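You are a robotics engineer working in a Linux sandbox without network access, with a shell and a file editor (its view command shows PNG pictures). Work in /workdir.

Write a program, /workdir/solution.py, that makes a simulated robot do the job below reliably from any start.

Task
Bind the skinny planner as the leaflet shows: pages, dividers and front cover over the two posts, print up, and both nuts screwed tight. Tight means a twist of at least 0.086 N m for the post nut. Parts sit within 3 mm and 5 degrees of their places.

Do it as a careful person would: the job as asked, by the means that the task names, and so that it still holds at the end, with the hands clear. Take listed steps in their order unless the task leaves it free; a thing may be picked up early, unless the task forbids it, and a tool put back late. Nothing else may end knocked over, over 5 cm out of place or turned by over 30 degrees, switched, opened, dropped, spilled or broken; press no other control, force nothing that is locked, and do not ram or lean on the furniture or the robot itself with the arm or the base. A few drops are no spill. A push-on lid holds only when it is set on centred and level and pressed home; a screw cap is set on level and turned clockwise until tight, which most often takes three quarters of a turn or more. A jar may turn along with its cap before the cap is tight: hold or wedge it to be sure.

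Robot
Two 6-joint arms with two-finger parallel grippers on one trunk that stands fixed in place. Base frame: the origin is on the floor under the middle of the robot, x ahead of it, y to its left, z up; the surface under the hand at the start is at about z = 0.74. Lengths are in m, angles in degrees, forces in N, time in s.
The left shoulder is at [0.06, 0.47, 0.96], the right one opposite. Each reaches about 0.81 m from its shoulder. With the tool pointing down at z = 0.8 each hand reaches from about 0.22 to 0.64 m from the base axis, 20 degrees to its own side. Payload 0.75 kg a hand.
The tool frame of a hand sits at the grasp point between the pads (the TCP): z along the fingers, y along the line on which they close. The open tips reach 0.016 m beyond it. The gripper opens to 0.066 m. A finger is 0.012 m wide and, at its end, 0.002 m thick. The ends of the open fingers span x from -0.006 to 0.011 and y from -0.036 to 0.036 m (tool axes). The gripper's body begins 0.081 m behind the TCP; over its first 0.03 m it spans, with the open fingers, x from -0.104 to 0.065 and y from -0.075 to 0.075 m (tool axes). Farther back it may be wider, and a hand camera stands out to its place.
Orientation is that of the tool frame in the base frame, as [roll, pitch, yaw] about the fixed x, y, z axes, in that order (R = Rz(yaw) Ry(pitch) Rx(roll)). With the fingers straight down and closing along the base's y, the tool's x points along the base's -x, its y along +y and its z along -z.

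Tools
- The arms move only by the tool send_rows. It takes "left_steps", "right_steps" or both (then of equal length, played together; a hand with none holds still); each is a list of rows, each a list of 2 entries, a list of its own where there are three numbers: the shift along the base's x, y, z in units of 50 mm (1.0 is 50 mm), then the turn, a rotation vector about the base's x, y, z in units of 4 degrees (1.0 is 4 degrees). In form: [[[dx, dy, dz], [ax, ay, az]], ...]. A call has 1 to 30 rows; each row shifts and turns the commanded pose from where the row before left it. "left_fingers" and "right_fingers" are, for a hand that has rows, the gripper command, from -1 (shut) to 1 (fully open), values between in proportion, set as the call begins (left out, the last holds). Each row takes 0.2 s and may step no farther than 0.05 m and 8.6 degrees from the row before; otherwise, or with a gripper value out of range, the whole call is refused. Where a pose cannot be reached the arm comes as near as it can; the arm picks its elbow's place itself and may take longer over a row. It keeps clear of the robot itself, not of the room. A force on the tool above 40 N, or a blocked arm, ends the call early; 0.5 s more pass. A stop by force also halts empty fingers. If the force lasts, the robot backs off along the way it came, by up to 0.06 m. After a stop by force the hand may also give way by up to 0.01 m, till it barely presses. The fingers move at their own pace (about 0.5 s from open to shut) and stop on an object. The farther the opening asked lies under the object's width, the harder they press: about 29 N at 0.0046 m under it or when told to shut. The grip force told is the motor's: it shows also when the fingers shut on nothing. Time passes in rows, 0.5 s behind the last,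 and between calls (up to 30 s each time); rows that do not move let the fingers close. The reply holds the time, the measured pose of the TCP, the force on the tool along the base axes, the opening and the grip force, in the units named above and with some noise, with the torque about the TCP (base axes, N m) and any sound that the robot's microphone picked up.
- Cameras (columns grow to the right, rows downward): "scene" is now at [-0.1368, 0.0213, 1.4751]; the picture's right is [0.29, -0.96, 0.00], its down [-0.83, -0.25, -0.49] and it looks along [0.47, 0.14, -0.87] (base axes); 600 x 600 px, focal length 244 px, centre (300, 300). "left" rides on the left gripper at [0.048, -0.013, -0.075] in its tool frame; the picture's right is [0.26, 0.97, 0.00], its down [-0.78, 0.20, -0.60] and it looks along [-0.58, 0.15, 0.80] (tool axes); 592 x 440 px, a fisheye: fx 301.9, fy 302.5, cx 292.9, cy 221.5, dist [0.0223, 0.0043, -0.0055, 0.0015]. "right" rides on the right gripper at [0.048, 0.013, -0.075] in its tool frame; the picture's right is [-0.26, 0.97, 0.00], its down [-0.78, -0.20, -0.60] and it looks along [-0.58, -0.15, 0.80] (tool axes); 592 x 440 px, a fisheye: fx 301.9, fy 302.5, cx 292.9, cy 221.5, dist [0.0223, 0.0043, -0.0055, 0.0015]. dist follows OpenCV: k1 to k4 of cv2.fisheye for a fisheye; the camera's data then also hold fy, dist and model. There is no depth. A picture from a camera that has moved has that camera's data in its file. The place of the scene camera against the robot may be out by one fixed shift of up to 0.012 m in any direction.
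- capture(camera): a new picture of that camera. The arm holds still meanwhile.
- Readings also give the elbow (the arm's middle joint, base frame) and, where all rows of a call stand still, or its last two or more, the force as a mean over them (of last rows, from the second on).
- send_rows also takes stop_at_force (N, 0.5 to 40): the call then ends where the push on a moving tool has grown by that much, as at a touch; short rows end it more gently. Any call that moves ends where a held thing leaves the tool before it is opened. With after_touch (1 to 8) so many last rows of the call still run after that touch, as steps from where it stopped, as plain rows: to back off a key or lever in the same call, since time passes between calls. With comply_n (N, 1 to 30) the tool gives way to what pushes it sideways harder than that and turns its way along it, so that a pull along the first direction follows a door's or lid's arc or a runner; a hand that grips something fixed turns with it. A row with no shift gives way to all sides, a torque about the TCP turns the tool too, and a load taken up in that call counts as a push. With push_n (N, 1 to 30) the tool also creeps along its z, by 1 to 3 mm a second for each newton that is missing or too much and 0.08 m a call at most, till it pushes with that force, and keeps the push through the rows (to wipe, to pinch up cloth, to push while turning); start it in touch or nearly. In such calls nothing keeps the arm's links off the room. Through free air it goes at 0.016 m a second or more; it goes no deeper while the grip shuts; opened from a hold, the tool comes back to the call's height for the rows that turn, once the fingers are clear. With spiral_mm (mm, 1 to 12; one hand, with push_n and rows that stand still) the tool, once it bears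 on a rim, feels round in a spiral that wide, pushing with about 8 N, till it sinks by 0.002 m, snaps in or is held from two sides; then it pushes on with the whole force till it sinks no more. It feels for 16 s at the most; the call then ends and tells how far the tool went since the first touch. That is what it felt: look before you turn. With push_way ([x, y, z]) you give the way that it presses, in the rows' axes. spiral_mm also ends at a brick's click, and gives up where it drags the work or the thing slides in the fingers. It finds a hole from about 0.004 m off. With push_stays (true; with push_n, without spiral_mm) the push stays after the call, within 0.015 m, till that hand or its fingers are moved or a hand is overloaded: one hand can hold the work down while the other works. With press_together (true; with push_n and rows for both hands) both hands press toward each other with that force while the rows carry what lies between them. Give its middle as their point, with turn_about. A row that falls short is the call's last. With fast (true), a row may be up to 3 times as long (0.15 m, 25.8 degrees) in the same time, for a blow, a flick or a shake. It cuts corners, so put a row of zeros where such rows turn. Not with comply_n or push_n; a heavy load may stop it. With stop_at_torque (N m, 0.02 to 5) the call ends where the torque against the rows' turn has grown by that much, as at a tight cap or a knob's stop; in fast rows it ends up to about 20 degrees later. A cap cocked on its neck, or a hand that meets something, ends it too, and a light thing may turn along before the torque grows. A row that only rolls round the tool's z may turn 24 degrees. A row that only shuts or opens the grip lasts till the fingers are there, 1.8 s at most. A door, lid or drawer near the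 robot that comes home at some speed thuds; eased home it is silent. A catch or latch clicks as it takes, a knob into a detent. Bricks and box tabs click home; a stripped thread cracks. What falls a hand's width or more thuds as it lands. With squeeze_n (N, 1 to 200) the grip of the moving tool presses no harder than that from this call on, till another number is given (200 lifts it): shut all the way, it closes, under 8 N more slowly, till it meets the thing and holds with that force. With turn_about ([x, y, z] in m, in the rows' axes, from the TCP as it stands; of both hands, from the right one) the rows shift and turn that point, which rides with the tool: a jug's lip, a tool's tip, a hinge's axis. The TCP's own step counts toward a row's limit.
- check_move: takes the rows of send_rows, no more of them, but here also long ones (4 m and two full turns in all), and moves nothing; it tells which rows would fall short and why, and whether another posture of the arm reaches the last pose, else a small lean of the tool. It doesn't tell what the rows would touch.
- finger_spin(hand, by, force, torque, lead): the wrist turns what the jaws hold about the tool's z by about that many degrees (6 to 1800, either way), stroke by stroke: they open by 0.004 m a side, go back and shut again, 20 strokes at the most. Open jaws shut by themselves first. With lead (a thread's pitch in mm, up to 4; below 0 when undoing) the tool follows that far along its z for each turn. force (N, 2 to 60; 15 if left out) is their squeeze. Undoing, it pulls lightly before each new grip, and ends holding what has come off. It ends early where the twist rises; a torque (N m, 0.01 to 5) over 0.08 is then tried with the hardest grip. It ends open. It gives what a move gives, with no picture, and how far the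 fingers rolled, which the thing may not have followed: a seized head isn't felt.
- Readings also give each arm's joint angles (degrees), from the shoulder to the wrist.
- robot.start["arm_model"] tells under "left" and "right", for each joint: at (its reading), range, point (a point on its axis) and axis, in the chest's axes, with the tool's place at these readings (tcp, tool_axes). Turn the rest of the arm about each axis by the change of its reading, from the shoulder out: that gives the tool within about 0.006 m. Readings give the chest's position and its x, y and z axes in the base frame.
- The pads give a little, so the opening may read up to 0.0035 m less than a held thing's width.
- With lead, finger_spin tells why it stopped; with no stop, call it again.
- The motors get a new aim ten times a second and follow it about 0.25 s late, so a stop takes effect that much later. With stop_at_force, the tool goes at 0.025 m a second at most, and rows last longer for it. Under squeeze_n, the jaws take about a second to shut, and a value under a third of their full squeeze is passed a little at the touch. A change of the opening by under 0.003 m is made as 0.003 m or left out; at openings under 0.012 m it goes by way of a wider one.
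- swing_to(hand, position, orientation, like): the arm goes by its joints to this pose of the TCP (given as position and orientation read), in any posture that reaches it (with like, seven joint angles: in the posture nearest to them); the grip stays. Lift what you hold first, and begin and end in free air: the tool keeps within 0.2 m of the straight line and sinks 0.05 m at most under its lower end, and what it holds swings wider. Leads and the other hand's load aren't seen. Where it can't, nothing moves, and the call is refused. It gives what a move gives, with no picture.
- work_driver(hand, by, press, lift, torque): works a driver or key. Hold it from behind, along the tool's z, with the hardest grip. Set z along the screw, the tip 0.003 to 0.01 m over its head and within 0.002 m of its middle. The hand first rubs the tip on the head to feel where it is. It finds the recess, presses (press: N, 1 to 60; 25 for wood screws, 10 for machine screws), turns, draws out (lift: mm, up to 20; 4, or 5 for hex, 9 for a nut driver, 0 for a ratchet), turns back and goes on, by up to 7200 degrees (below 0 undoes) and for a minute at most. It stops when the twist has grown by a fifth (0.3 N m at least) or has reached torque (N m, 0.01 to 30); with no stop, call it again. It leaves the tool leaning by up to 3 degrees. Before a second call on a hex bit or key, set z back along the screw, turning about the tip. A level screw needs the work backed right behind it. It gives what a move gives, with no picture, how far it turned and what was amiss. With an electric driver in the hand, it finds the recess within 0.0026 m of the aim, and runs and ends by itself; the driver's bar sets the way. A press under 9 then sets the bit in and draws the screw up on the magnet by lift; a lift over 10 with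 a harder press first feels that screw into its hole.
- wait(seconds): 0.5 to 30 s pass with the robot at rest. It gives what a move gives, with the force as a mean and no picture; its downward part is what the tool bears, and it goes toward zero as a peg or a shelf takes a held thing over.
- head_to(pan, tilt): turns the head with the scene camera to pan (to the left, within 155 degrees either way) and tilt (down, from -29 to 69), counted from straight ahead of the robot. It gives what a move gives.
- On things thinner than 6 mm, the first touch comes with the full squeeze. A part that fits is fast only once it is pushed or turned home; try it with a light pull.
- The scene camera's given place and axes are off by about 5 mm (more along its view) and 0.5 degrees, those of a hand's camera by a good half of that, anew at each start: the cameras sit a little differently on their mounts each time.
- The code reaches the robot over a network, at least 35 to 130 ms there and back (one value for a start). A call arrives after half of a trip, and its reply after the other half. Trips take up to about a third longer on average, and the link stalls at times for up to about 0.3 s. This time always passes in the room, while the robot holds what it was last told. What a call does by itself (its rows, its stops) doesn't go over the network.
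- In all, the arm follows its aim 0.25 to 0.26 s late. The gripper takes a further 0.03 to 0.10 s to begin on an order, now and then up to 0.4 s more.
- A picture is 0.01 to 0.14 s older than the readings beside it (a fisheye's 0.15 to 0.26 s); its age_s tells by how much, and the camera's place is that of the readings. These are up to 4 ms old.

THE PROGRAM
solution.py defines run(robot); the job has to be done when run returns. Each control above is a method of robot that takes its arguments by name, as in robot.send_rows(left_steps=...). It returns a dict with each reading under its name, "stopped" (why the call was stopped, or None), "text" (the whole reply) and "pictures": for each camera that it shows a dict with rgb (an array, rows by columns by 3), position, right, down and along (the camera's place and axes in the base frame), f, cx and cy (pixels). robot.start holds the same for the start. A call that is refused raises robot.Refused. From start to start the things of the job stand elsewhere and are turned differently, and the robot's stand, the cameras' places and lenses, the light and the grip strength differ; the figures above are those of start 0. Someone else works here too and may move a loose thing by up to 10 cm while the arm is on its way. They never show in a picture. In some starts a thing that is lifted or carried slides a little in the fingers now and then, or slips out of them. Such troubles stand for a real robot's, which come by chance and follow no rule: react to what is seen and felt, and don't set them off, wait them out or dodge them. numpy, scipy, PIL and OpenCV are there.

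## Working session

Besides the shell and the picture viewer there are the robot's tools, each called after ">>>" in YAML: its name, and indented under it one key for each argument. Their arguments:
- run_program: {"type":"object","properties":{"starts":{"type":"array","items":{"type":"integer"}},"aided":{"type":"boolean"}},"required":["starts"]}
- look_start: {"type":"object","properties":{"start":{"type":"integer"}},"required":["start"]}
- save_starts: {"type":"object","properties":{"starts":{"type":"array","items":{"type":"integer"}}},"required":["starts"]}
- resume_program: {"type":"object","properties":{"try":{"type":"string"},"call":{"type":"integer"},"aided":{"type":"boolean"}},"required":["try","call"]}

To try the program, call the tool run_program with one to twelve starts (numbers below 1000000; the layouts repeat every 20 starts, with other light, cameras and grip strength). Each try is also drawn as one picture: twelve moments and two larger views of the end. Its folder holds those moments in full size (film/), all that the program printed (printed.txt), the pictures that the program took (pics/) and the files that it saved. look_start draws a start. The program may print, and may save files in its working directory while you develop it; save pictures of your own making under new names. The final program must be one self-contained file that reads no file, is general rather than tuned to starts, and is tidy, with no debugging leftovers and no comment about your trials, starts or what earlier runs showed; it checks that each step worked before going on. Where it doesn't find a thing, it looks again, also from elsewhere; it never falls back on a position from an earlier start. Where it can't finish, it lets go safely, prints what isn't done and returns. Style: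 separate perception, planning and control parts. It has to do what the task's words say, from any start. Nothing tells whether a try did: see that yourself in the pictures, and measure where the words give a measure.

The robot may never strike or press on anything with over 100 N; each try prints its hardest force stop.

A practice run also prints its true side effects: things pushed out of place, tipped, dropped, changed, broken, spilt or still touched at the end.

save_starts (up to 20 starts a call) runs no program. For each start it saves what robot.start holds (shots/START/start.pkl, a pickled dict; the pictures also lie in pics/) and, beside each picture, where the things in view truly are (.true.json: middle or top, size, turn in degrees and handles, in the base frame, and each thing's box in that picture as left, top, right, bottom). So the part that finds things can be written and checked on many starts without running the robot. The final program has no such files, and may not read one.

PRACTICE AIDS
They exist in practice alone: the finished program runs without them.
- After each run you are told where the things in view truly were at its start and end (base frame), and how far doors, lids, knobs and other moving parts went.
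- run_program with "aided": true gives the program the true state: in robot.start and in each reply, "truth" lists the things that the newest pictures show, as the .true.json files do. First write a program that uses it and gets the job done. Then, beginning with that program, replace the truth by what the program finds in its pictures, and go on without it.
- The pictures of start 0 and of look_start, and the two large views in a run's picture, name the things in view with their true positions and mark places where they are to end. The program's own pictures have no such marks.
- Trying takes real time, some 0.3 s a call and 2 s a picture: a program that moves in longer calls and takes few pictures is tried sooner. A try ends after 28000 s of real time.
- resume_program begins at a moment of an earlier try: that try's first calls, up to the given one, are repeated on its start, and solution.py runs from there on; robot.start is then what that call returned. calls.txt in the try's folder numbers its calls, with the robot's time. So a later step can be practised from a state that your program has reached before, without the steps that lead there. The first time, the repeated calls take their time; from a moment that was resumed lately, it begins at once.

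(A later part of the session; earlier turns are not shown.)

```bash
cd /workdir && ls && ls src dev && wc -l src/*.py && cat src/a_head.py src/b_edges.py
```

```text
dev
layouts.txt
m.png
old
pics
runs
shots
solution.py
src
start0
dev:
an1.py
an10.py
an11.py
an12.py
an13.py
an14.py
an2.py
an3.py
an4.py
an5.py
an6.py
an7.py
an8.py
an9.py
base0.py
build.py
finger.py
geom.py
kin0.py
lab.py
load.py
meas.py
mont.py
rec.py
t_far.py
t_scene.py
vis0.py
vis1.py
x1.py
x2.py
x3.py
x4.py
x5.py
x6.py
x7.py
x8.py
x9.py

src:
a_head.py
b_edges.py
c_fit.py
d_find.py
e_sight.py
f_model.py
h_arm.py
  108 src/a_head.py
  156 src/b_edges.py
  127 src/c_fit.py
   96 src/d_find.py
  129 src/e_sight.py
  157 src/f_model.py
  100 src/h_arm.py
  873 total
"""Binds the skinny planner: six sheets over the two posts of the back cover, then two nuts.

Lengths are in metres and angles in radians unless a name or comment says otherwise.
A pose is a 4 x 4 matrix. A sheet's frame lies in the middle of its printed face, with x
towards its heading, y towards its holes and z out of the print.
"""
from dataclasses import dataclass, field

import cv2
import numpy as np
from scipy.spatial.transform import Rotation

MM = 1e-3
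DEG = np.pi / 180


# ======================================================================================
# Geometry
# ======================================================================================

def pose(rotation=np.eye(3), position=(0, 0, 0)):
    matrix = np.eye(4)
    matrix[:3, :3] = rotation
    matrix[:3, 3] = position
    return matrix


def turn(vector):
    return Rotation.from_rotvec(vector).as_matrix()


def shift(x=0.0, y=0.0, z=0.0):
    return pose(position=(x, y, z))


def flat_pose(x, y, z, yaw):
    return pose(turn([0, 0, yaw]), (x, y, z))


def tipped(about_x=0.0, about_y=0.0):
    return pose(turn([about_x, about_y, 0]))


HALF_TURN = flat_pose(0, 0, 0, np.pi)


def at_height(matrix, z):
    return shift(z=z - matrix[2, 3]) @ matrix


def inverse(matrix):
    return pose(matrix[:3, :3].T, -matrix[:3, :3].T @ matrix[:3, 3])


def carry(matrix, points):
    return np.asarray(points) @ matrix[:3, :3].T + matrix[:3, 3]


def nudge(vector):
    """The pose for a small shift and turn, given as six numbers."""
    return pose(turn(vector[3:6]), vector[:3])


def as_vector(matrix):
    return np.r_[matrix[:3, 3], Rotation.from_matrix(matrix[:3, :3]).as_rotvec()]


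def difference(to, start):
    """Shift and turn from one pose to another, in the axes that both are given in."""
    return as_vector(pose(to[:3, :3] @ start[:3, :3].T, to[:3, 3] - start[:3, 3]))


def nearest_rotation(matrix):
    u, _, vt = np.linalg.svd(matrix)
    return u @ vt


def yaw_of(matrix):
    return np.arctan2(matrix[1, 0], matrix[0, 0])


def tilt_of(matrix):
    return np.arccos(np.clip(matrix[2, 2], -1, 1))


def levelled(matrix, z=None):
    return flat_pose(matrix[0, 3], matrix[1, 3], matrix[2, 3] if z is None else z, yaw_of(matrix))


def is_near(one, other, distance, angle=np.pi):
    step = difference(one, other)
    return np.linalg.norm(step[:3]) < distance and np.linalg.norm(step[3:]) <= angle


def wrapped(angle):
    return (angle + np.pi) % (2 * np.pi) - np.pi


def unit(vectors):
    return vectors / np.maximum(np.linalg.norm(vectors, axis=-1, keepdims=True), 1e-12)


def jacobian(function, at, steps):
    value = function(at)
    columns = [(function(at + step) - value) / size for step, size in zip(np.diag(steps), steps)]
    return value, np.array(columns).T


# ======================================================================================
# The parts and the gripper
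# ======================================================================================

# An edge is a row of numbers: a point on it, its direction, the way out of the area that it
# bounds, whether that area is the brighter (1) or the darker side (-1), and the wall under it.
POINT, ALONG, OUTWARD, POLARITY, WALL = slice(0, 3), slice(3, 6), slice(6, 9), 9, 10


def line_edges(start, end, outward, polarity=0, wall=0.0, trim=1.5, pitch=1.5):
    """Edges along a line that is given in millimetres."""
    start, end = np.array(start, float), np.array(end, float)
    length = np.linalg.norm(end - start)
    along = (end - start) / length
    places = np.linspace(trim, length - trim, max(2, int((length - 2 * trim) / pitch) + 1))
    return np.array([[*(start + along * s) * MM, *along, *outward, polarity, wall] for s in places])


def outline_edges(corners, **options):
    """Edges round a flat polygon whose corners (millimetres) run counter-clockwise."""
    corners = np.c_[corners, np.zeros(len(corners))]
    return np.vstack([line_edges(a, b, np.cross(unit(b - a), [0, 0, 1]), **options)
                      for a, b in zip(corners, np.roll(corners, -1, 0))
                      if np.linalg.norm(b - a) > 4])


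def circle_edges(x, y, radius, polarity=0, count=16, wall=0.0):
    """Edges round a flat circle that is given in millimetres."""
    return np.array([[(x + radius * np.cos(a)) * MM, (y + radius * np.sin(a)) * MM, 0,
                      -np.sin(a), np.cos(a), 0, np.cos(a), np.sin(a), 0, polarity, wall]
                     for a in (np.arange(count) + 0.5) * 2 * np.pi / count])


def box(x0, x1, y0, y1):
    return [(x0, y0), (x1, y0), (x1, y1), (x0, y1)]


TABLE_Z, TRAY_FLOOR_Z, TRAY_RIM_Z, RAIL_Z, POST_TOP_Z = 0.740, 0.746, 0.750, 0.758, 0.775
POSTS = np.array([[-36.0, 18.4, 0], [36.0, 18.4, 0]]) * MM
HOLE_RADIUS = 3.2 * MM
SHEET = box(-58.5, 58.5, -28, 28)

BLACK, CREAM, WHITE = (22, 21, 23), (205, 190, 155), (215, 208, 190)
TRAY_COLOUR, TABLE_COLOUR = (62, 64, 66), (195, 180, 140)


@dataclass(eq=False)
class Part:
    """A part as seen from above: coloured patches to search for and edges to measure by."""
    name: str
    thickness: float
    patches: list
    edges: np.ndarray
    length: float = 117 * MM
    width: float = 56 * MM

    @property
    def colour(self):
        return self.patches[0][1]

    def underside(self, place):
        """The corners of the part's lower face."""
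        corners = box(-self.length / 2, self.length / 2, -self.width / 2, self.width / 2)
        return carry(place, np.c_[corners, [-self.thickness] * 4])


def rim_edges(thickness, polarity=0):
    return outline_edges(SHEET, polarity=polarity, wall=thickness, trim=4, pitch=2)


def hole_edges():
    return np.vstack([circle_edges(x, y, HOLE_RADIUS / MM, polarity=-1) for x, y, _ in POSTS / MM])


def page_block(name, colour):
    return Part(name, 5 * MM, [(SHEET, colour)], np.vstack([rim_edges(5 * MM), hole_edges()]))


def divider(name, colour, tab_y):
    tab = [(58.5, tab_y - 12), (69.5, tab_y - 10), (69.5, tab_y + 10), (58.5, tab_y + 12)]
    rim = rim_edges(3 * MM)
    rim = rim[(rim[:, 0] < 58 * MM) | (np.abs(rim[:, 1] - tab_y * MM) > 14 * MM)]
    dots = [circle_edges(-48.73 + 19.9 * (column + row % 2 / 2), 8.75 - 6.31 * row, 1.95, 1, 6)
            for row in range(6) for column in range(5 - row % 2)]
    return Part(name, 3 * MM, [(SHEET, colour), (tab, colour)], np.vstack([rim, hole_edges(), *dots]))


def printed_cover(name, patches, colour):
    edges = [rim_edges(3 * MM, polarity=-1)] + [outline_edges(p, polarity=1) for p in patches]
    return Part(name, 3 * MM, [(SHEET, BLACK)] + [(p, colour) for p in patches], np.vstack(edges))


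STRIPES = [(-47.07, -38.3), (-30.05, -21.27), (-12.89, -5.58), (22.31, 30.05), (38.3, 47.07)]
BACK_COVER = printed_cover("back cover", [box(-55.9, 55.9, -26.25, 12.25)], CREAM)
LEAFLET_ORDER = [
    page_block("note pages", (135, 165, 190)),
    divider("teal divider", (30, 135, 105), -13),
    page_block("week pages", WHITE),
    divider("orange divider", (200, 100, 25), 13),
    page_block("month pages", (205, 130, 145)),
    printed_cover("front cover", [box(*stripe, -26.25, 12.15) for stripe in STRIPES], WHITE),
]

NUT = Part("nut", 10 * MM, [], circle_edges(0, 0, 7.3, count=60, wall=10 * MM), 14.6 * MM, 14.6 * MM)
NUT_BORE = circle_edges(0, 0, 2.75, polarity=-1)
THREAD_PITCH, THREAD_TURNS = 0.7 * MM, 6
TRAY_INSIDE = box(-136, 136, -126, 126)
TRAY = Part("tray", 10 * MM, [(TRAY_INSIDE, TRAY_COLOUR)],
            outline_edges(TRAY_INSIDE, polarity=-1, trim=5, pitch=5), 280 * MM, 260 * MM)


def post_edges(post, eye):
    """The outline of a post's chamfered top as seen from `eye`, in a frame level with that top."""
    radius, top_radius, chamfer = 2.55, 1.6, 1.8
    away = (post - eye)[:2] / eye[2]
    bearing = np.arctan2(away[1], away[0])
    edges = []
    for angle in bearing + np.linspace(-80, 80, 13) * DEG:
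        out = np.array([np.cos(angle), np.sin(angle), 0])
        shoulder_shows = radius - chamfer * (away @ out[:2]) > top_radius
        point = out * radius - [0, 0, chamfer] if shoulder_shows else out * top_radius
        edges.append([*(post + point * MM), -out[1], out[0], 0, *out, 0, 0])
    for angle in bearing + np.array([-90, 90]) * DEG:
        out = np.array([np.cos(angle), np.sin(angle), 0])
        edges += [[*(post + (out * radius - [0, 0, depth]) * MM), 0, 0, 1, *out, 0, 0]
                  for depth in np.linspace(chamfer, 7, 6)]
    return np.array(edges)


DOWN = pose(np.diag([-1.0, 1.0, -1.0]))
TIP_DEPTH = 16 * MM
FULL_OPENING = 66 * MM
# The outline of a finger's end, in millimetres in the tool frame, from its pad outwards.
FINGER_INNER = [(-15.75, 3.87, -24), (-1.57, 0, 16), (7.6, 0, 16)]
FINGER_OUTER = [(8.2, 2.19, 16), (12.3, 10.54, -4)]


def finger_corners(opening, side):
    return (np.array(FINGER_INNER + FINGER_OUTER) + [0, opening / MM / 2, 0]) * [1, side, 1]


def finger_ends(opening):
    """The corners of both fingers' ends, in the tool frame."""
    return np.vstack([finger_corners(opening, side)[1:4] for side in (1, -1)]) * MM


def finger_edges(opening):
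    edges = []
    for side in (1, -1):
        up_inside, far, near, outside, up_outside = finger_corners(opening, side)
        edges += [line_edges(far, near, (0, -side, 0), -1, trim=1, pitch=0.7),
                  line_edges(far, up_inside, (-1, 0, 0), -1, trim=3),
                  line_edges(outside, up_outside, (1, 0, 0), -1, trim=2, pitch=1)]
    return np.vstack(edges)
```

```bash
cd /workdir && cat src/c_fit.py src/d_find.py src/e_sight.py
```

```text
# ======================================================================================
# Perception
# ======================================================================================

class Picture:
    """An image with its lens and the camera's pose."""

    def __init__(self, data):
        self.image = cv2.GaussianBlur(np.asarray(data["rgb"], np.float32), (0, 0), 0.5)
        self.focal = np.array([data["f"], data.get("fy", data["f"])])
        self.centre = np.array([data["cx"], data["cy"]])
        self.fisheye = np.array(data["dist"]) if data.get("model") == "fisheye" else None
        axes = np.array([data["right"], data["down"], data["along"]]).T
        self.pose = pose(nearest_rotation(axes), data["position"])
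        self.free = np.ones(self.image.shape[:2], np.uint8)

    def project(self, points):
        """The pixels of points that are given in the camera's own frame."""
        if self.fisheye is None:
            return points[..., :2] / np.maximum(points[..., 2:], 1e-6) * self.focal + self.centre
        radius = np.maximum(np.hypot(points[..., 0], points[..., 1]), 1e-12)
        angle = np.arctan2(radius, points[..., 2])
        bent = angle * np.polyval(np.r_[self.fisheye[::-1], 1], angle ** 2)
        return points[..., :2] * (bent / radius)[..., None] * self.focal + self.centre

    def sample(self, pixels, method=cv2.INTER_CUBIC):
        pixels = np.clip(pixels, -50, 2000).astype(np.float32)
        return cv2.remap(self.image, pixels[..., 0], pixels[..., 1], method)

    def shows(self, pixels):
        """Which of these pixels lie in the picture and aren't hidden by the hand."""
        column, row = np.moveaxis(np.round(np.clip(pixels, -50, 2000)).astype(int), -1, 0)
        rows, columns = self.free.shape
        inside = (column > 2) & (row > 2) & (column < columns - 3) & (row < rows - 3)
        return inside & (self.free[row.clip(0, rows - 1), column.clip(0, columns - 1)] > 0)

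    def pixels_of(self, points):
        return self.project(carry(inverse(self.pose), points))

    def hide(self, polygon):
        polygons = [np.round(polygon).astype(np.int32)]
        cv2.fillPoly(self.free, polygons, 0)
        cv2.polylines(self.free, polygons, True, 0, 7)


@dataclass
class Fit:
    """Where a set of edges lies, and which share of them the picture bears out."""
    place: np.ndarray
    in_camera: np.ndarray
    support: float
    information: np.ndarray


def edge_points(edges, in_camera):
    """The edges' points as the camera sees them: a wall that faces it ends at its foot."""
    points = edges[:, POINT].copy()
    eye = inverse(in_camera)[:3, 3]
    points[:, 2] -= edges[:, WALL] * (((eye - points) * edges[:, OUTWARD]).sum(1) > 0)
    return points


def seek_edges(picture, points, edges, in_camera, reach):
    """Looks across each edge, within `reach` pixels, for the nearest clear step in colour."""
    def direction(vectors):
        return unit(picture.project(carry(in_camera, points + 0.1 * MM * vectors)) - pixels)

    pixels = picture.project(carry(in_camera, points))
    along = direction(edges[:, ALONG])
    across = along[:, ::-1] * [1, -1]
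    across *= np.sign((direction(edges[:, OUTWARD]) * across).sum(1))[:, None]
    offsets = np.arange(-reach - 1.5, reach + 1.51, 0.25)
    line = pixels[:, None] + across[:, None] * offsets[None, :, None]
    profile = sum(picture.sample(line + side * along[:, None]) for side in (-0.8, 0, 0.8)) / 3
    fall = profile[:, :-8] - profile[:, 8:]
    offsets = offsets[4:-4]
    polarity = np.sign(fall.sum(2))
    strength = np.linalg.norm(fall, axis=2) * (polarity * edges[:, POLARITY, None] >= 0)
    rows = np.arange(len(edges))
    best = (strength * np.exp(-0.5 * (offsets / (0.8 * reach)) ** 2)).argmax(1)
    for _ in range(4):
        best = best.clip(2, len(offsets) - 3)
        best += np.stack([strength[rows, best + k] for k in (-1, 0, 1)]).argmax(0) - 1
    best = best.clip(2, len(offsets) - 3)
    before, peak, after = (strength[rows, best + k] for k in (-2, 0, 2))
    fraction = np.clip(0.5 * (before - after) / np.minimum(before - 2 * peak + after, -1e-6), -1, 1)
    found = pixels + across * (offsets[best] + 0.5 * fraction)[:, None]
    visible = picture.shows(pixels)
    clear = visible & (peak > 10) & (peak >= before) & (peak >= after)
    return found, across, polarity[rows, best], clear, visible


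def fit_edges(picture, edges, place, spread, reaches):
    """Moves `place` (by about `spread` at most) till the edges lie on those in the picture.

    A seventh unknown is how far bright areas bloom into dark ones.
    """
    guess = inverse(picture.pose) @ place
    prior = np.diag(np.r_[spread, 0.3] ** -2.0)
    state = np.zeros(7)
    for reach in reaches:
        in_camera = guess @ nudge(state)
        points = edge_points(edges, in_camera)
        found, across, polarity, clear, visible = seek_edges(picture, points, edges, in_camera, reach)
        if clear.sum() < 8:
            return Fit(place, guess, 0.0, np.zeros((6, 6)))

        def misses(x):
            pixels = picture.project(carry(guess @ nudge(x), points[clear]))
            return ((pixels - found[clear]) * across[clear]).sum(1) + x[6] * polarity[clear]

        miss, slope = jacobian(misses, state, [1e-5] * 3 + [1e-4] * 3 + [1e-3])
        step = np.zeros(7)
        for scale in reach / np.array([1, 2, 3, 5, 6]):
            weight = 0.25 / scale ** 2 / (1 + ((miss + slope @ step) / scale) ** 2) ** 2
            normal = (slope.T * weight) @ slope
            step = -np.linalg.solve(normal + prior, (slope.T * weight) @ miss + prior @ state)
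        state = state + step
    support = (np.abs(miss + slope @ step) < 0.7).sum() / max(visible.sum(), len(edges) / 2)
    return Fit(place @ nudge(state), guess @ nudge(state), support, normal[:6, :6])


def best_fit(picture, edges, places, spread, reaches):
    fits = [fit_edges(picture, edges, place, spread, reaches) for place in places]
    return max(fits, key=lambda fit: fit.support)


def hide_fingers(picture, mount, opening):
    """Marks the two wedges of a hand camera's picture that its fingers fill."""
    for side in (1, -1):
        wedge = picture.project(carry(inverse(mount), finger_corners(opening, side) * MM))
        wedge[0] += 900 * unit(wedge[0] - wedge[1])
        wedge[-1] += 900 * unit(wedge[-1] - wedge[-2])
        picture.hide(wedge)


def hide_part(picture, part, place):
    """Marks what a part in the hand covers."""
    corners = part.underside(place)
    corners = np.vstack([corners, corners + part.thickness * place[:3, 2]])
    shares = np.linspace(0, 1, 8)[:, None, None]
    points = (corners + shares * (np.roll(corners, 1, 0) - corners)).reshape(-1, 3)
    picture.hide(cv2.convexHull(picture.pixels_of(points).astype(np.float32))[:, 0])


def fit_mount(picture, tool, opening):
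    """The camera's pose in the tool frame, from where the fingers' ends appear; or None."""
    offsets = [np.zeros(3), *(2.2 * MM * np.vstack([np.eye(3), -np.eye(3)]))]
    fit = best_fit(picture, finger_edges(opening), [tool @ shift(*offset) for offset in offsets],
                   [2 * MM] * 3 + [1e-4] * 3, (9, 6, 4, 2))
    return inverse(fit.in_camera) if fit.support > 0.8 else None


def contrast_features(image):
    """Brightness and two hues as logarithms, so that exposure and colour cast only add to them."""
    red, green, blue = np.moveaxis(np.log(np.maximum(np.asarray(image, np.float32), 0) + 25), -1, 0)
    return np.stack([(red + green + blue) / 3, 2 * (red - green), 2 * (blue - green)], -1)


def top_view(picture, z, area, pitch):
    """The picture laid on a level plane; rows run along the base's x, columns along its y."""
    x0, x1, y0, y1 = area
    x, y = np.meshgrid(np.arange(x0, x1, pitch), np.arange(y0, y1, pitch), indexing="ij")
    pixels = picture.pixels_of(np.stack([x, y, np.full_like(x, z)], -1))
    return picture.sample(pixels, cv2.INTER_LINEAR), picture.shows(pixels)


def drawn(part, yaw, pitch, ground, margin=10 * MM):
    """The part on a plain ground as a top view would show it, and the area that counts."""
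    fine = 3
    reach = max(np.linalg.norm(patch, axis=1).max() for patch, _ in part.patches) * MM + margin
    half = int(reach / pitch) + 1
    size = (2 * half + 1) * fine
    image = np.full((size, size, 3), ground, np.float32)
    area = np.zeros((size, size), np.float32)
    for patch, colour in part.patches:
        corners = np.array(patch) * MM @ turn([0, 0, yaw])[:2, :2].T / pitch * fine + (size - 1) / 2
        polygon = [np.round(corners[:, ::-1]).astype(np.int32)]
        cv2.fillPoly(image, polygon, colour)
        cv2.fillPoly(area, polygon, 1)
        cv2.polylines(area, polygon, True, 1, int(2 * margin / pitch * fine))
    image, area = (cv2.resize(a, None, fx=1 / fine, fy=1 / fine, interpolation=cv2.INTER_AREA)
                   for a in (image, area))
    return contrast_features(cv2.GaussianBlur(image, (0, 0), 0.8)), area


def peaks(scores, area, pitch, apart, count):
    """The highest points of a top view's scores, as (row, column, x, y), best first."""
    scores = scores.astype(np.float32)
    for _ in range(count):
        row, column = np.unravel_index(scores.argmax(), scores.shape)
        yield row, column, area[0] + row * pitch, area[2] + column * pitch
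        cv2.circle(scores, (int(column), int(row)), int(apart / pitch), -9, -1)


def under(values, kernel):
    return cv2.filter2D(values, -1, kernel, borderType=cv2.BORDER_CONSTANT)


def search(picture, part, z, area, pitch, yaws, grounds, count):
    """The likeliest level poses of a part at about height z, best first."""
    image, shown = top_view(picture, z, area, pitch)
    shown = shown.astype(np.float32)
    view = contrast_features(cv2.GaussianBlur(image, (0, 0), 0.6)) * shown[..., None]
    energy = (view ** 2).sum(2)
    best, best_yaw = np.full(shown.shape, -1.0), np.zeros(shown.shape)
    for yaw in yaws:
        drawings = [drawn(part, yaw, pitch, ground) for ground in grounds]
        weight = drawings[0][1]
        seen = under(shown, weight) + 1e-3
        means = np.stack([under(view[..., k], weight) / seen for k in range(3)], -1)
        spread = np.maximum(under(energy, weight) - seen * (means ** 2).sum(2), 0)
        for drawing, _ in drawings:
            drawing = drawing - np.average(drawing.reshape(-1, 3), 0, weight.ravel())
            kernel = drawing * weight[..., None]
            product = sum(under(view[..., k], kernel[..., k]) - means[..., k] * under(shown, kernel[..., k])
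                          for k in range(3))
            own = (kernel * drawing).sum()
            likeness = product / np.sqrt(own * (spread + 0.1 * own))
            best_yaw[likeness > best] = yaw
            best = np.maximum(best, likeness)
    return [flat_pose(x, y, z, best_yaw[row, column])
            for row, column, x, y in peaks(best, area, pitch, part.width / 2, count)]
WORK_AREA = (0.12, 0.62, -0.45, 0.85)
FARTHEST_X = 0.56
SHEET_SPREAD = [5 * MM] * 3 + [2 * DEG] * 3
SHEET_REACHES = (12, 8, 5, 3, 2, 2)
SURE, PLAUSIBLE = 0.8, 0.55


def area_round(place, reach):
    x, y = place[:2, 3]
    return x - reach, x + reach, y - reach, y + reach


def has_colour(picture, part, place):
    """Whether both long margins of a plain sheet are nearer its colour than any other sheet's."""
    if part.colour == BLACK:
        return True
    palette = contrast_features([sheet.colour for sheet in LEAFLET_ORDER])
    for y in (-22 * MM, 22 * MM):
        pixels = picture.pixels_of(carry(place, [[(x, y, 0) for x in np.linspace(-50, 50, 21) * MM]]))
        colours = picture.sample(pixels)[picture.shows(pixels)]
        if len(colours) > 3:
            distances = np.linalg.norm((palette - contrast_features(np.median(colours, 0))) * [0.5, 1, 1], axis=1)
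            if LEAFLET_ORDER[distances.argmin()] is not part:
                return False
    return True


def sheet_candidates(picture, part, z, area, pitch, count):
    """Likely poses of a sheet, each as it lies and turned end for end."""
    yaws = np.arange(0, 360 if part.colour == BLACK else 180, 10) * DEG
    places = search(picture, part, z, area, pitch, yaws, (TRAY_COLOUR, TABLE_COLOUR), count)
    return [[place, place @ HALF_TURN] for place in places if has_colour(picture, part, place)]


def spot_sheets(picture, part, z):
    """Where a picture taken from afar shows the sheet, likeliest first."""
    fits = [best_fit(picture, part.edges, pair, [8 * MM, 8 * MM, 3 * MM, 1 * DEG, 1 * DEG, 5 * DEG], (5, 3, 2, 2))
            for pair in sheet_candidates(picture, part, z, WORK_AREA, 3 * MM, 4)]
    fits = [fit for fit in fits if fit.support > PLAUSIBLE and fit.place[0, 3] < FARTHEST_X]
    return [levelled(fit.place, z) for fit in sorted(fits, key=lambda fit: -fit.support)]


def sight_sheet(picture, part, guess):
    """Measures a sheet that lies near the guess in a close picture, level or leaning; or None."""
    def measured(places, spread=SHEET_SPREAD):
        return best_fit(picture, part.edges, places, spread, SHEET_REACHES)

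    fits = [measured([guess, guess @ HALF_TURN])]
    if fits[0].support < SURE or not has_colour(picture, part, fits[0].place):
        pairs = sheet_candidates(picture, part, guess[2, 3], area_round(guess, 0.17), 2.5 * MM, 3)
        fits += [measured(pair) for pair in pairs]
        if pairs and max(fit.support for fit in fits) < SURE:
            leans = [tipped(x * DEG, y * DEG) for x, y in ((0, 0), (15, 0), (-15, 0), (0, 9), (0, -9))]
            eye = picture.pose[:3, 3]
            fits.append(measured([shift(*(eye - place[:3, 3]) * nearer) @ place @ lean
                                  for place in pairs[0] for lean in leans for nearer in (-0.1, 0, 0.1)],
                                 [6 * MM] * 3 + [6 * DEG] * 3))
    fits = [fit for fit in fits if fit.support > PLAUSIBLE and has_colour(picture, part, fit.place)]
    if not fits:
        return None
    place = max(fits, key=lambda fit: fit.support).place
    return measured([place, place @ HALF_TURN])


def sight_held(picture, part, guess):
    """Measures a part in the fingers, where it may have slid since it was at the guess; or None."""
    if part is NUT:
        slides = [shift(z=z * MM) for z in (-2, -4, -6)]
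        spread, reaches, enough = [1 * MM, 1 * MM, 0.5 * MM, 1e-3, 1e-3, 1e-4], (6, 4, 3, 2, 2), 0.3
    else:
        slides = [shift(x * MM, 0, z * MM) @ tipped(0, lean * DEG)
                  for x in (-7, 0, 7) for z in (0, -6) for lean in (-7, 0, 7)]
        spread, reaches, enough = [3 * MM] * 3 + [3 * DEG] * 3, SHEET_REACHES, PLAUSIBLE
    fit = fit_edges(picture, part.edges, guess, spread, reaches)
    if fit.support < SURE:
        slid = best_fit(picture, part.edges, [guess @ slide for slide in slides], spread, reaches)
        fit = slid if slid.support > fit.support + 0.05 else fit
    return fit if fit.support > enough else None


def sight_posts(picture, top, posts):
    """Measures posts that stand in the holes of the top sheet; the fit is level with their ends."""
    eye = carry(inverse(top), picture.pose[:3, 3])
    edges = np.vstack([post_edges(post, eye) for post in posts])
    starts = [top @ shift(x * MM, y * MM) for x, y in ((0, 0), (0.6, 0), (-0.6, 0), (0, 0.6), (0, -0.6))]
    spread = [1 * MM, 1 * MM, 0.05 * MM, 1e-4, 1e-4, 1 * DEG if len(posts) > 1 else 1e-4]
    return best_fit(picture, edges, starts, spread, (3, 2, 2))


def nut_candidates(picture, z, area, pitch, count):
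    """Level poses of rings that are yellower than what lies round them on all sides, best first."""
    image, shown = top_view(picture, z, area, pitch)
    image = np.maximum(image, 0) + 10
    brass = np.log(image[..., 0] / image[..., 2])
    x, y = np.meshgrid(*[np.arange(-int(14 * MM / pitch), int(14 * MM / pitch) + 1) * pitch / MM] * 2)
    radius, sector = np.hypot(x, y), np.floor(np.arctan2(y, x) / (45 * DEG)) % 8
    contrasts = []
    for k in range(8):
        ring, outside = ((sector == k) & (low < radius) & (radius < high) for low, high in ((3, 7), (9, 14)))
        contrasts.append(under(brass, (ring / ring.sum() - outside / outside.sum()).astype(np.float32)))
    scores = np.sort(contrasts, 0)[:4].mean(0) * cv2.erode(shown.astype(np.uint8), (radius < 5).astype(np.uint8))
    return [flat_pose(x, y, z, 0) for row, column, x, y in peaks(scores, area, pitch, 15 * MM, count)
            if scores[row, column] > 0.25]


def spot_nuts(picture, z):
    """Where a picture taken from afar shows nuts, likeliest first."""
    return [place for place in nut_candidates(picture, z, WORK_AREA, 1.2 * MM, 4) if place[0, 3] < FARTHEST_X]


def sight_nut(picture, guess, reach):
    """Measures an upright nut within `reach` of the guess in a close picture; or None."""
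    edges = np.vstack([NUT.edges, NUT_BORE])
    eye = picture.pose[:3, 3]
    for place in nut_candidates(picture, guess[2, 3], area_round(guess, reach + 15 * MM), 0.6 * MM, 3):
        starts = [shift(*(eye - place[:3, 3]) * nearer) @ place for nearer in (0, -0.06, 0.06)]
        fit = best_fit(picture, edges, starts, [3 * MM] * 3 + [1e-3, 1e-3, 1e-4], (6, 4, 3, 2, 2))
        if fit.support > PLAUSIBLE:
            return fit
    return None


def spot_trays(picture):
    """Where a picture taken from afar shows trays."""
    area = np.array(WORK_AREA) + [-0.05, 0.05, 0, 0]
    places = search(picture, TRAY, TRAY_RIM_Z, area, 5 * MM, np.arange(-40, 41, 4) * DEG, [TABLE_COLOUR], 3)
    fits = [best_fit(picture, TRAY.edges, [place @ shift(x * MM) for x in (0, -12, 12)],
                     [10 * MM, 10 * MM, 5 * MM, 2 * DEG, 2 * DEG, 4 * DEG], (10, 6, 3, 2)) for place in places]
    return [levelled(fit.place, TRAY_RIM_Z) for fit in fits if fit.support > PLAUSIBLE]
```

```bash
cd /workdir && cat src/f_model.py src/h_arm.py
```

```text
# ======================================================================================
# Planning: the arm's geometry
# ======================================================================================

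class Chain:
    """An arm's six joints as the robot reads them, in the base frame."""

    def __init__(self, model, chest):
        self.real = real = [k for k, (low, high) in enumerate(model["range"]) if high > low]
        self.rest = np.radians(model["at"])[real]
        self.limits = np.radians(model["range"])[real]
        self.axes = unit(np.array(model["axis"])[real]) @ chest[:3, :3].T
        self.points = carry(chest, np.array(model["point"])[real])
        self.tool = chest @ pose(nearest_rotation(np.array(model["tool_axes"]).T), model["tcp"])

    def forward(self, angles):
        """The tool's pose, and how it shifts and turns with each joint."""
        link, axes, points = np.eye(4), [], []
        for axis, point, rotation in zip(self.axes, self.points, turn(self.axes * (angles - self.rest)[:, None])):
            axes.append(link[:3, :3] @ axis)
            points.append(carry(link, point))
            link = link @ pose(rotation, point - rotation @ point)
        tool = link @ self.tool
        return tool, np.hstack([np.cross(axes, tool[:3, 3] - points), axes]).T


def solve_angles(forward, goal, near):
    """Joint angles close to `near` that bring the tool to the goal, and whether they do."""
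    angles = np.array(near, float)
    for _ in range(30):
        tool, slope = forward(angles)
        miss = difference(goal, tool)
        if np.abs(miss).max() < 1e-6:
            break
        step = np.linalg.solve(slope.T @ slope + 1e-6 * np.eye(6), slope.T @ miss)
        angles += step * min(1, 0.3 / np.abs(step).max())
    return angles, np.abs(miss).max() < 1e-4


@dataclass
class Landmark:
    """A level thing that stood still while it was seen, once or more, as (angles, fit)."""
    place: np.ndarray
    height: float
    height_spread: float
    sightings: list = field(default_factory=list)


class ArmModel:
    """Where a hand and its camera truly are, learnt from the landmarks that the camera sees.

    The unknowns are each joint's offset, how far it sags under its lever, and the camera's mount.
    """
    SPREAD = np.r_[np.array([0.3, 1.5, 1.5, 3, 3, 5]) * DEG, [1.5 * DEG] * 6, [1 * MM] * 3, [0.25 * DEG] * 3]
    POSTURE = np.array([32, 92, 0, 55]) * DEG
    SIGHTING_SPREAD = np.array([0.2 * MM, 0.2 * MM, 0.3 * MM, 0.3 * DEG, 0.2 * DEG, 0.1 * DEG])

    def __init__(self, chain, mount):
        self.chain = chain
        self.mount = mount
        self.errors = np.zeros(len(self.SPREAD))
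        self.landmarks = []

    def levers(self, angles):
        return self.chain.forward(angles)[1][2]

    def forward(self, angles):
        return self.chain.forward(angles + self.errors[:6] + self.errors[6:12] * self.levers(angles))

    def tool(self, angles):
        return self.forward(angles)[0]

    def camera_in_tool(self):
        return self.mount @ nudge(self.errors[12:])

    def camera(self, angles):
        return self.tool(angles) @ self.camera_in_tool()

    def reach(self, goal):
        """The elbow-up joint angles for a true pose of the tool, or None."""
        chain = self.chain
        shoulder = chain.points[0]
        bearings = [np.arctan2(*(place[:3, 3] - shoulder)[1::-1]) for place in (goal, chain.tool)]
        seed = np.r_[chain.rest[0] + chain.axes[0, 2] * wrapped(bearings[0] - bearings[1]), self.POSTURE, 0]
        tool, slope = self.forward(seed)
        seed[5] = slope[5, 5] * wrapped(yaw_of(goal) - yaw_of(tool))
        angles, reached = solve_angles(self.forward, goal, seed)
        angles = wrapped(angles)
        return angles if reached and self.leeway(angles) > 0 else None

    def leeway(self, angles):
        """How far the tightest joint is from its stop, a straight elbow or a straight wrist."""
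        low, high = self.chain.limits.T
        return min((angles - low).min(), (high - angles).min(), (angles[2] - 16 * DEG) / 2, angles[4] - 4 * DEG)

    def learn(self, landmark, angles, fit):
        """Adds a sighting, then adjusts the arm's errors and the landmarks' places together."""
        if not landmark.sightings:
            self.landmarks.append(landmark)
        landmark.sightings.append((angles, fit))
        for _ in range(3):
            self.adjust()

    def adjust(self):
        count = len(self.errors)
        size = count + 4 * len(self.landmarks)
        normal, pull = np.zeros((size, size)), np.zeros(size)
        normal[:count, :count] = np.diag(self.SPREAD ** -2.0)
        pull[:count] = -self.errors / self.SPREAD ** 2
        for first, landmark in zip(range(count, size, 4), self.landmarks):
            normal[first + 2, first + 2] += landmark.height_spread ** -2
            pull[first + 2] += (landmark.height - landmark.place[2, 3]) / landmark.height_spread ** 2
            unknowns = np.r_[:count, first:first + 4]
            for angles, fit in landmark.sightings:
                miss, slope = self.sighting_miss(landmark.place, angles, fit)
                weight = np.linalg.inv(np.linalg.inv(fit.information + np.eye(6))
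                                       + np.diag(self.SIGHTING_SPREAD ** 2))
                weight /= 1 + (miss @ weight @ miss) / 30 * (len(self.landmarks) > 1)
                normal[np.ix_(unknowns, unknowns)] += slope.T @ weight @ slope
                pull[unknowns] -= slope.T @ weight @ miss
        step = np.linalg.solve(normal, pull)
        self.errors += step[:count]
        for change, landmark in zip(step[count:].reshape(-1, 4), self.landmarks):
            landmark.place = flat_pose(*(np.r_[landmark.place[:3, 3], yaw_of(landmark.place)] + change))

    def sighting_miss(self, place, angles, fit):
        """How far a landmark lies from where it was seen, and how that changes with each unknown."""
        tool, joints = self.forward(angles)
        camera = tool @ self.camera_in_tool()
        back = place[:3, :3].T

        def felt_at_landmark(motions, centre):
            shifts = motions[:3] + np.cross(motions[3:].T, place[:3, 3] - centre).T
            return np.vstack([back @ shifts, back @ motions[3:]])

        joints = felt_at_landmark(joints, tool[:3, 3])
        mount = felt_at_landmark(np.kron(np.eye(2), camera[:3, :3]), camera[:3, 3])
        own = felt_at_landmark(np.eye(6)[:, [0, 1, 2, 5]], place[:3, 3])
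        slope = np.hstack([-joints, -joints * self.levers(angles), -mount, own])
        return as_vector(inverse(camera @ fit.in_camera) @ place), slope


def straight_path(model, start, end, pace):
    """Joint angles that take the tool along a straight line, by at most `pace` or 7 degrees a step."""
    ends = [model.tool(angles)[:3, 3] for angles in (start, end)]
    count = int(max(np.linalg.norm(ends[1] - ends[0]) / pace, np.abs(end - start).max() / (7 * DEG))) + 1
    while True:
        path = []
        for share in np.arange(1, count + 1) / count:
            between = start + share * (end - start)
            goal = pose(model.tool(between)[:3, :3], ends[0] + share * (ends[1] - ends[0]))
            angles, reached = solve_angles(model.forward, goal, between)
            path.append(angles if reached and model.leeway(angles) > 0 else between)
        tools = [model.tool(angles) for angles in [start, *path]]
        if count > 90 or all(np.linalg.norm(difference(b, a)[3:]) < 6.5 * DEG for a, b in zip(tools, tools[1:])):
            return path
        count += 1 + count // 5
# ======================================================================================
# Control: one arm
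# ======================================================================================

class Setback(Exception):
    """A step didn't work out as planned."""


class Arm:
    """Moves one hand to true poses and takes pictures with its camera.

    A joint trails its aim by its friction, so each aim leads the wanted angle by that much.
    """
    FRICTION = np.array([0.3, 0.8, 0.55, 0.3, 0.35, 0.45]) * DEG
    RUN_UP = np.array([1.5, 1.5, 1.5, 1.5, -1.5, 1.5]) * DEG

    def __init__(self, robot, hand):
        self.robot, self.hand = robot, hand
        start = robot.start
        chest = pose(nearest_rotation(np.array(start["chest axes"]).T), start["chest position"])
        self.chain = Chain(start["arm_model"][hand], chest)
        self.read(start)
        self.told_mount = inverse(self.chain.forward(self.angles)[0]) @ Picture(start["pictures"][hand]).pose
        self.model = ArmModel(self.chain, self.told_mount)
        self.aim = solve_angles(self.chain.forward, pose(DOWN[:3, :3], start[hand + "_position"]), self.angles)[0]
        self.bias = self.aim - self.angles

    @property
    def tool(self):
        return self.model.tool(self.angles)

    def read(self, reply):
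        reading = pose(Rotation.from_euler("xyz", reply[self.hand + "_orientation"], degrees=True).as_matrix(),
                       reply[self.hand + "_position"])
        joints = np.radians(reply[self.hand + "_joint angles"])[self.chain.real]
        self.angles = solve_angles(self.chain.forward, reading, joints)[0]
        self.opening = reply[self.hand + "_grip_width"]
        self.reply = reply

    def look(self):
        """A picture taken at rest, with the camera's true pose and the fingers masked."""
        for _ in range(4):
            picture = Picture(self.robot.capture(camera=self.hand)["pictures"][self.hand])
            reading = picture.pose @ inverse(self.told_mount)
            crept = np.linalg.norm(difference(reading, self.chain.forward(self.angles)[0])[:3])
            self.angles = solve_angles(self.chain.forward, reading, self.angles)[0]
            if crept < 0.35 * MM:
                break
        picture.pose = self.model.camera(self.angles)
        hide_fingers(picture, self.model.camera_in_tool(), self.opening)
        return picture

    def rows(self, aims):
        poses = [self.chain.forward(aim)[0] for aim in [self.aim, *aims]]
        steps = [difference(to, start) for start, to in zip(poses, poses[1:])]
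        return [[(step[:3] / (50 * MM)).tolist(), (step[3:] / (4 * DEG)).tolist()] for step in steps]

    def send(self, aims, **options):
        """Plays the joint aims, one to a row; tells whether they ran to their end."""
        for first in range(0, len(aims), 30):
            batch = aims[first:first + 30]
            self.read(self.robot.send_rows(**{self.hand + "_steps": self.rows(batch)}, **options))
            self.aim = batch[-1]
            if self.reply["stopped"] or "out of reach" in self.reply["text"]:
                self.aim = self.angles.copy()
                return False
        return True

    def follow(self, path, rest=0, trust=1.0, **options):
        """Takes the joints along a path. `trust` is how far the aim is then corrected by the readings."""
        lead = np.clip(self.aim - self.bias - self.angles, -self.FRICTION, self.FRICTION)
        aims = []
        for start, to in zip([self.angles, *path], path):
            lead = np.clip(lead + 4 * (to - start), -self.FRICTION, self.FRICTION)
            aims.append(to + lead + self.bias)
        arrived = self.send(aims + aims[-1:] * rest, **options)
        if arrived:
            self.bias = self.bias + trust * (path[-1] - self.angles)
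        return arrived

    def move(self, *goals, pace=30 * MM, rest=0, trust=1.0, **options):
        """Goes in straight lines through the goals, by at most `pace` a row."""
        path = [self.angles]
        for goal in goals:
            angles = self.model.reach(goal)
            if angles is None:
                raise Setback(f"the {self.hand} arm can't reach {np.round(goal[:3, 3], 3)}")
            path += straight_path(self.model, path[-1], angles, pace)
        return self.follow(path[1:], rest, trust, **options)

    def run_up(self, angles, trust):
        """Comes to the angles from above with all joints moving, which lands them most alike."""
        shares = (1, 1, 0.5, 0.25, 0.12, 0.05, 0)
        return self.follow([angles - share * self.RUN_UP for share in shares], 3, trust)

    def grip(self, opening, squeeze=None):
        options = {self.hand + "_fingers": float(np.clip(2 * opening / FULL_OPENING - 1, -1, 1))}
        if squeeze:
            options["squeeze_n"] = squeeze
        self.send([self.aim] * 3, **options)
```

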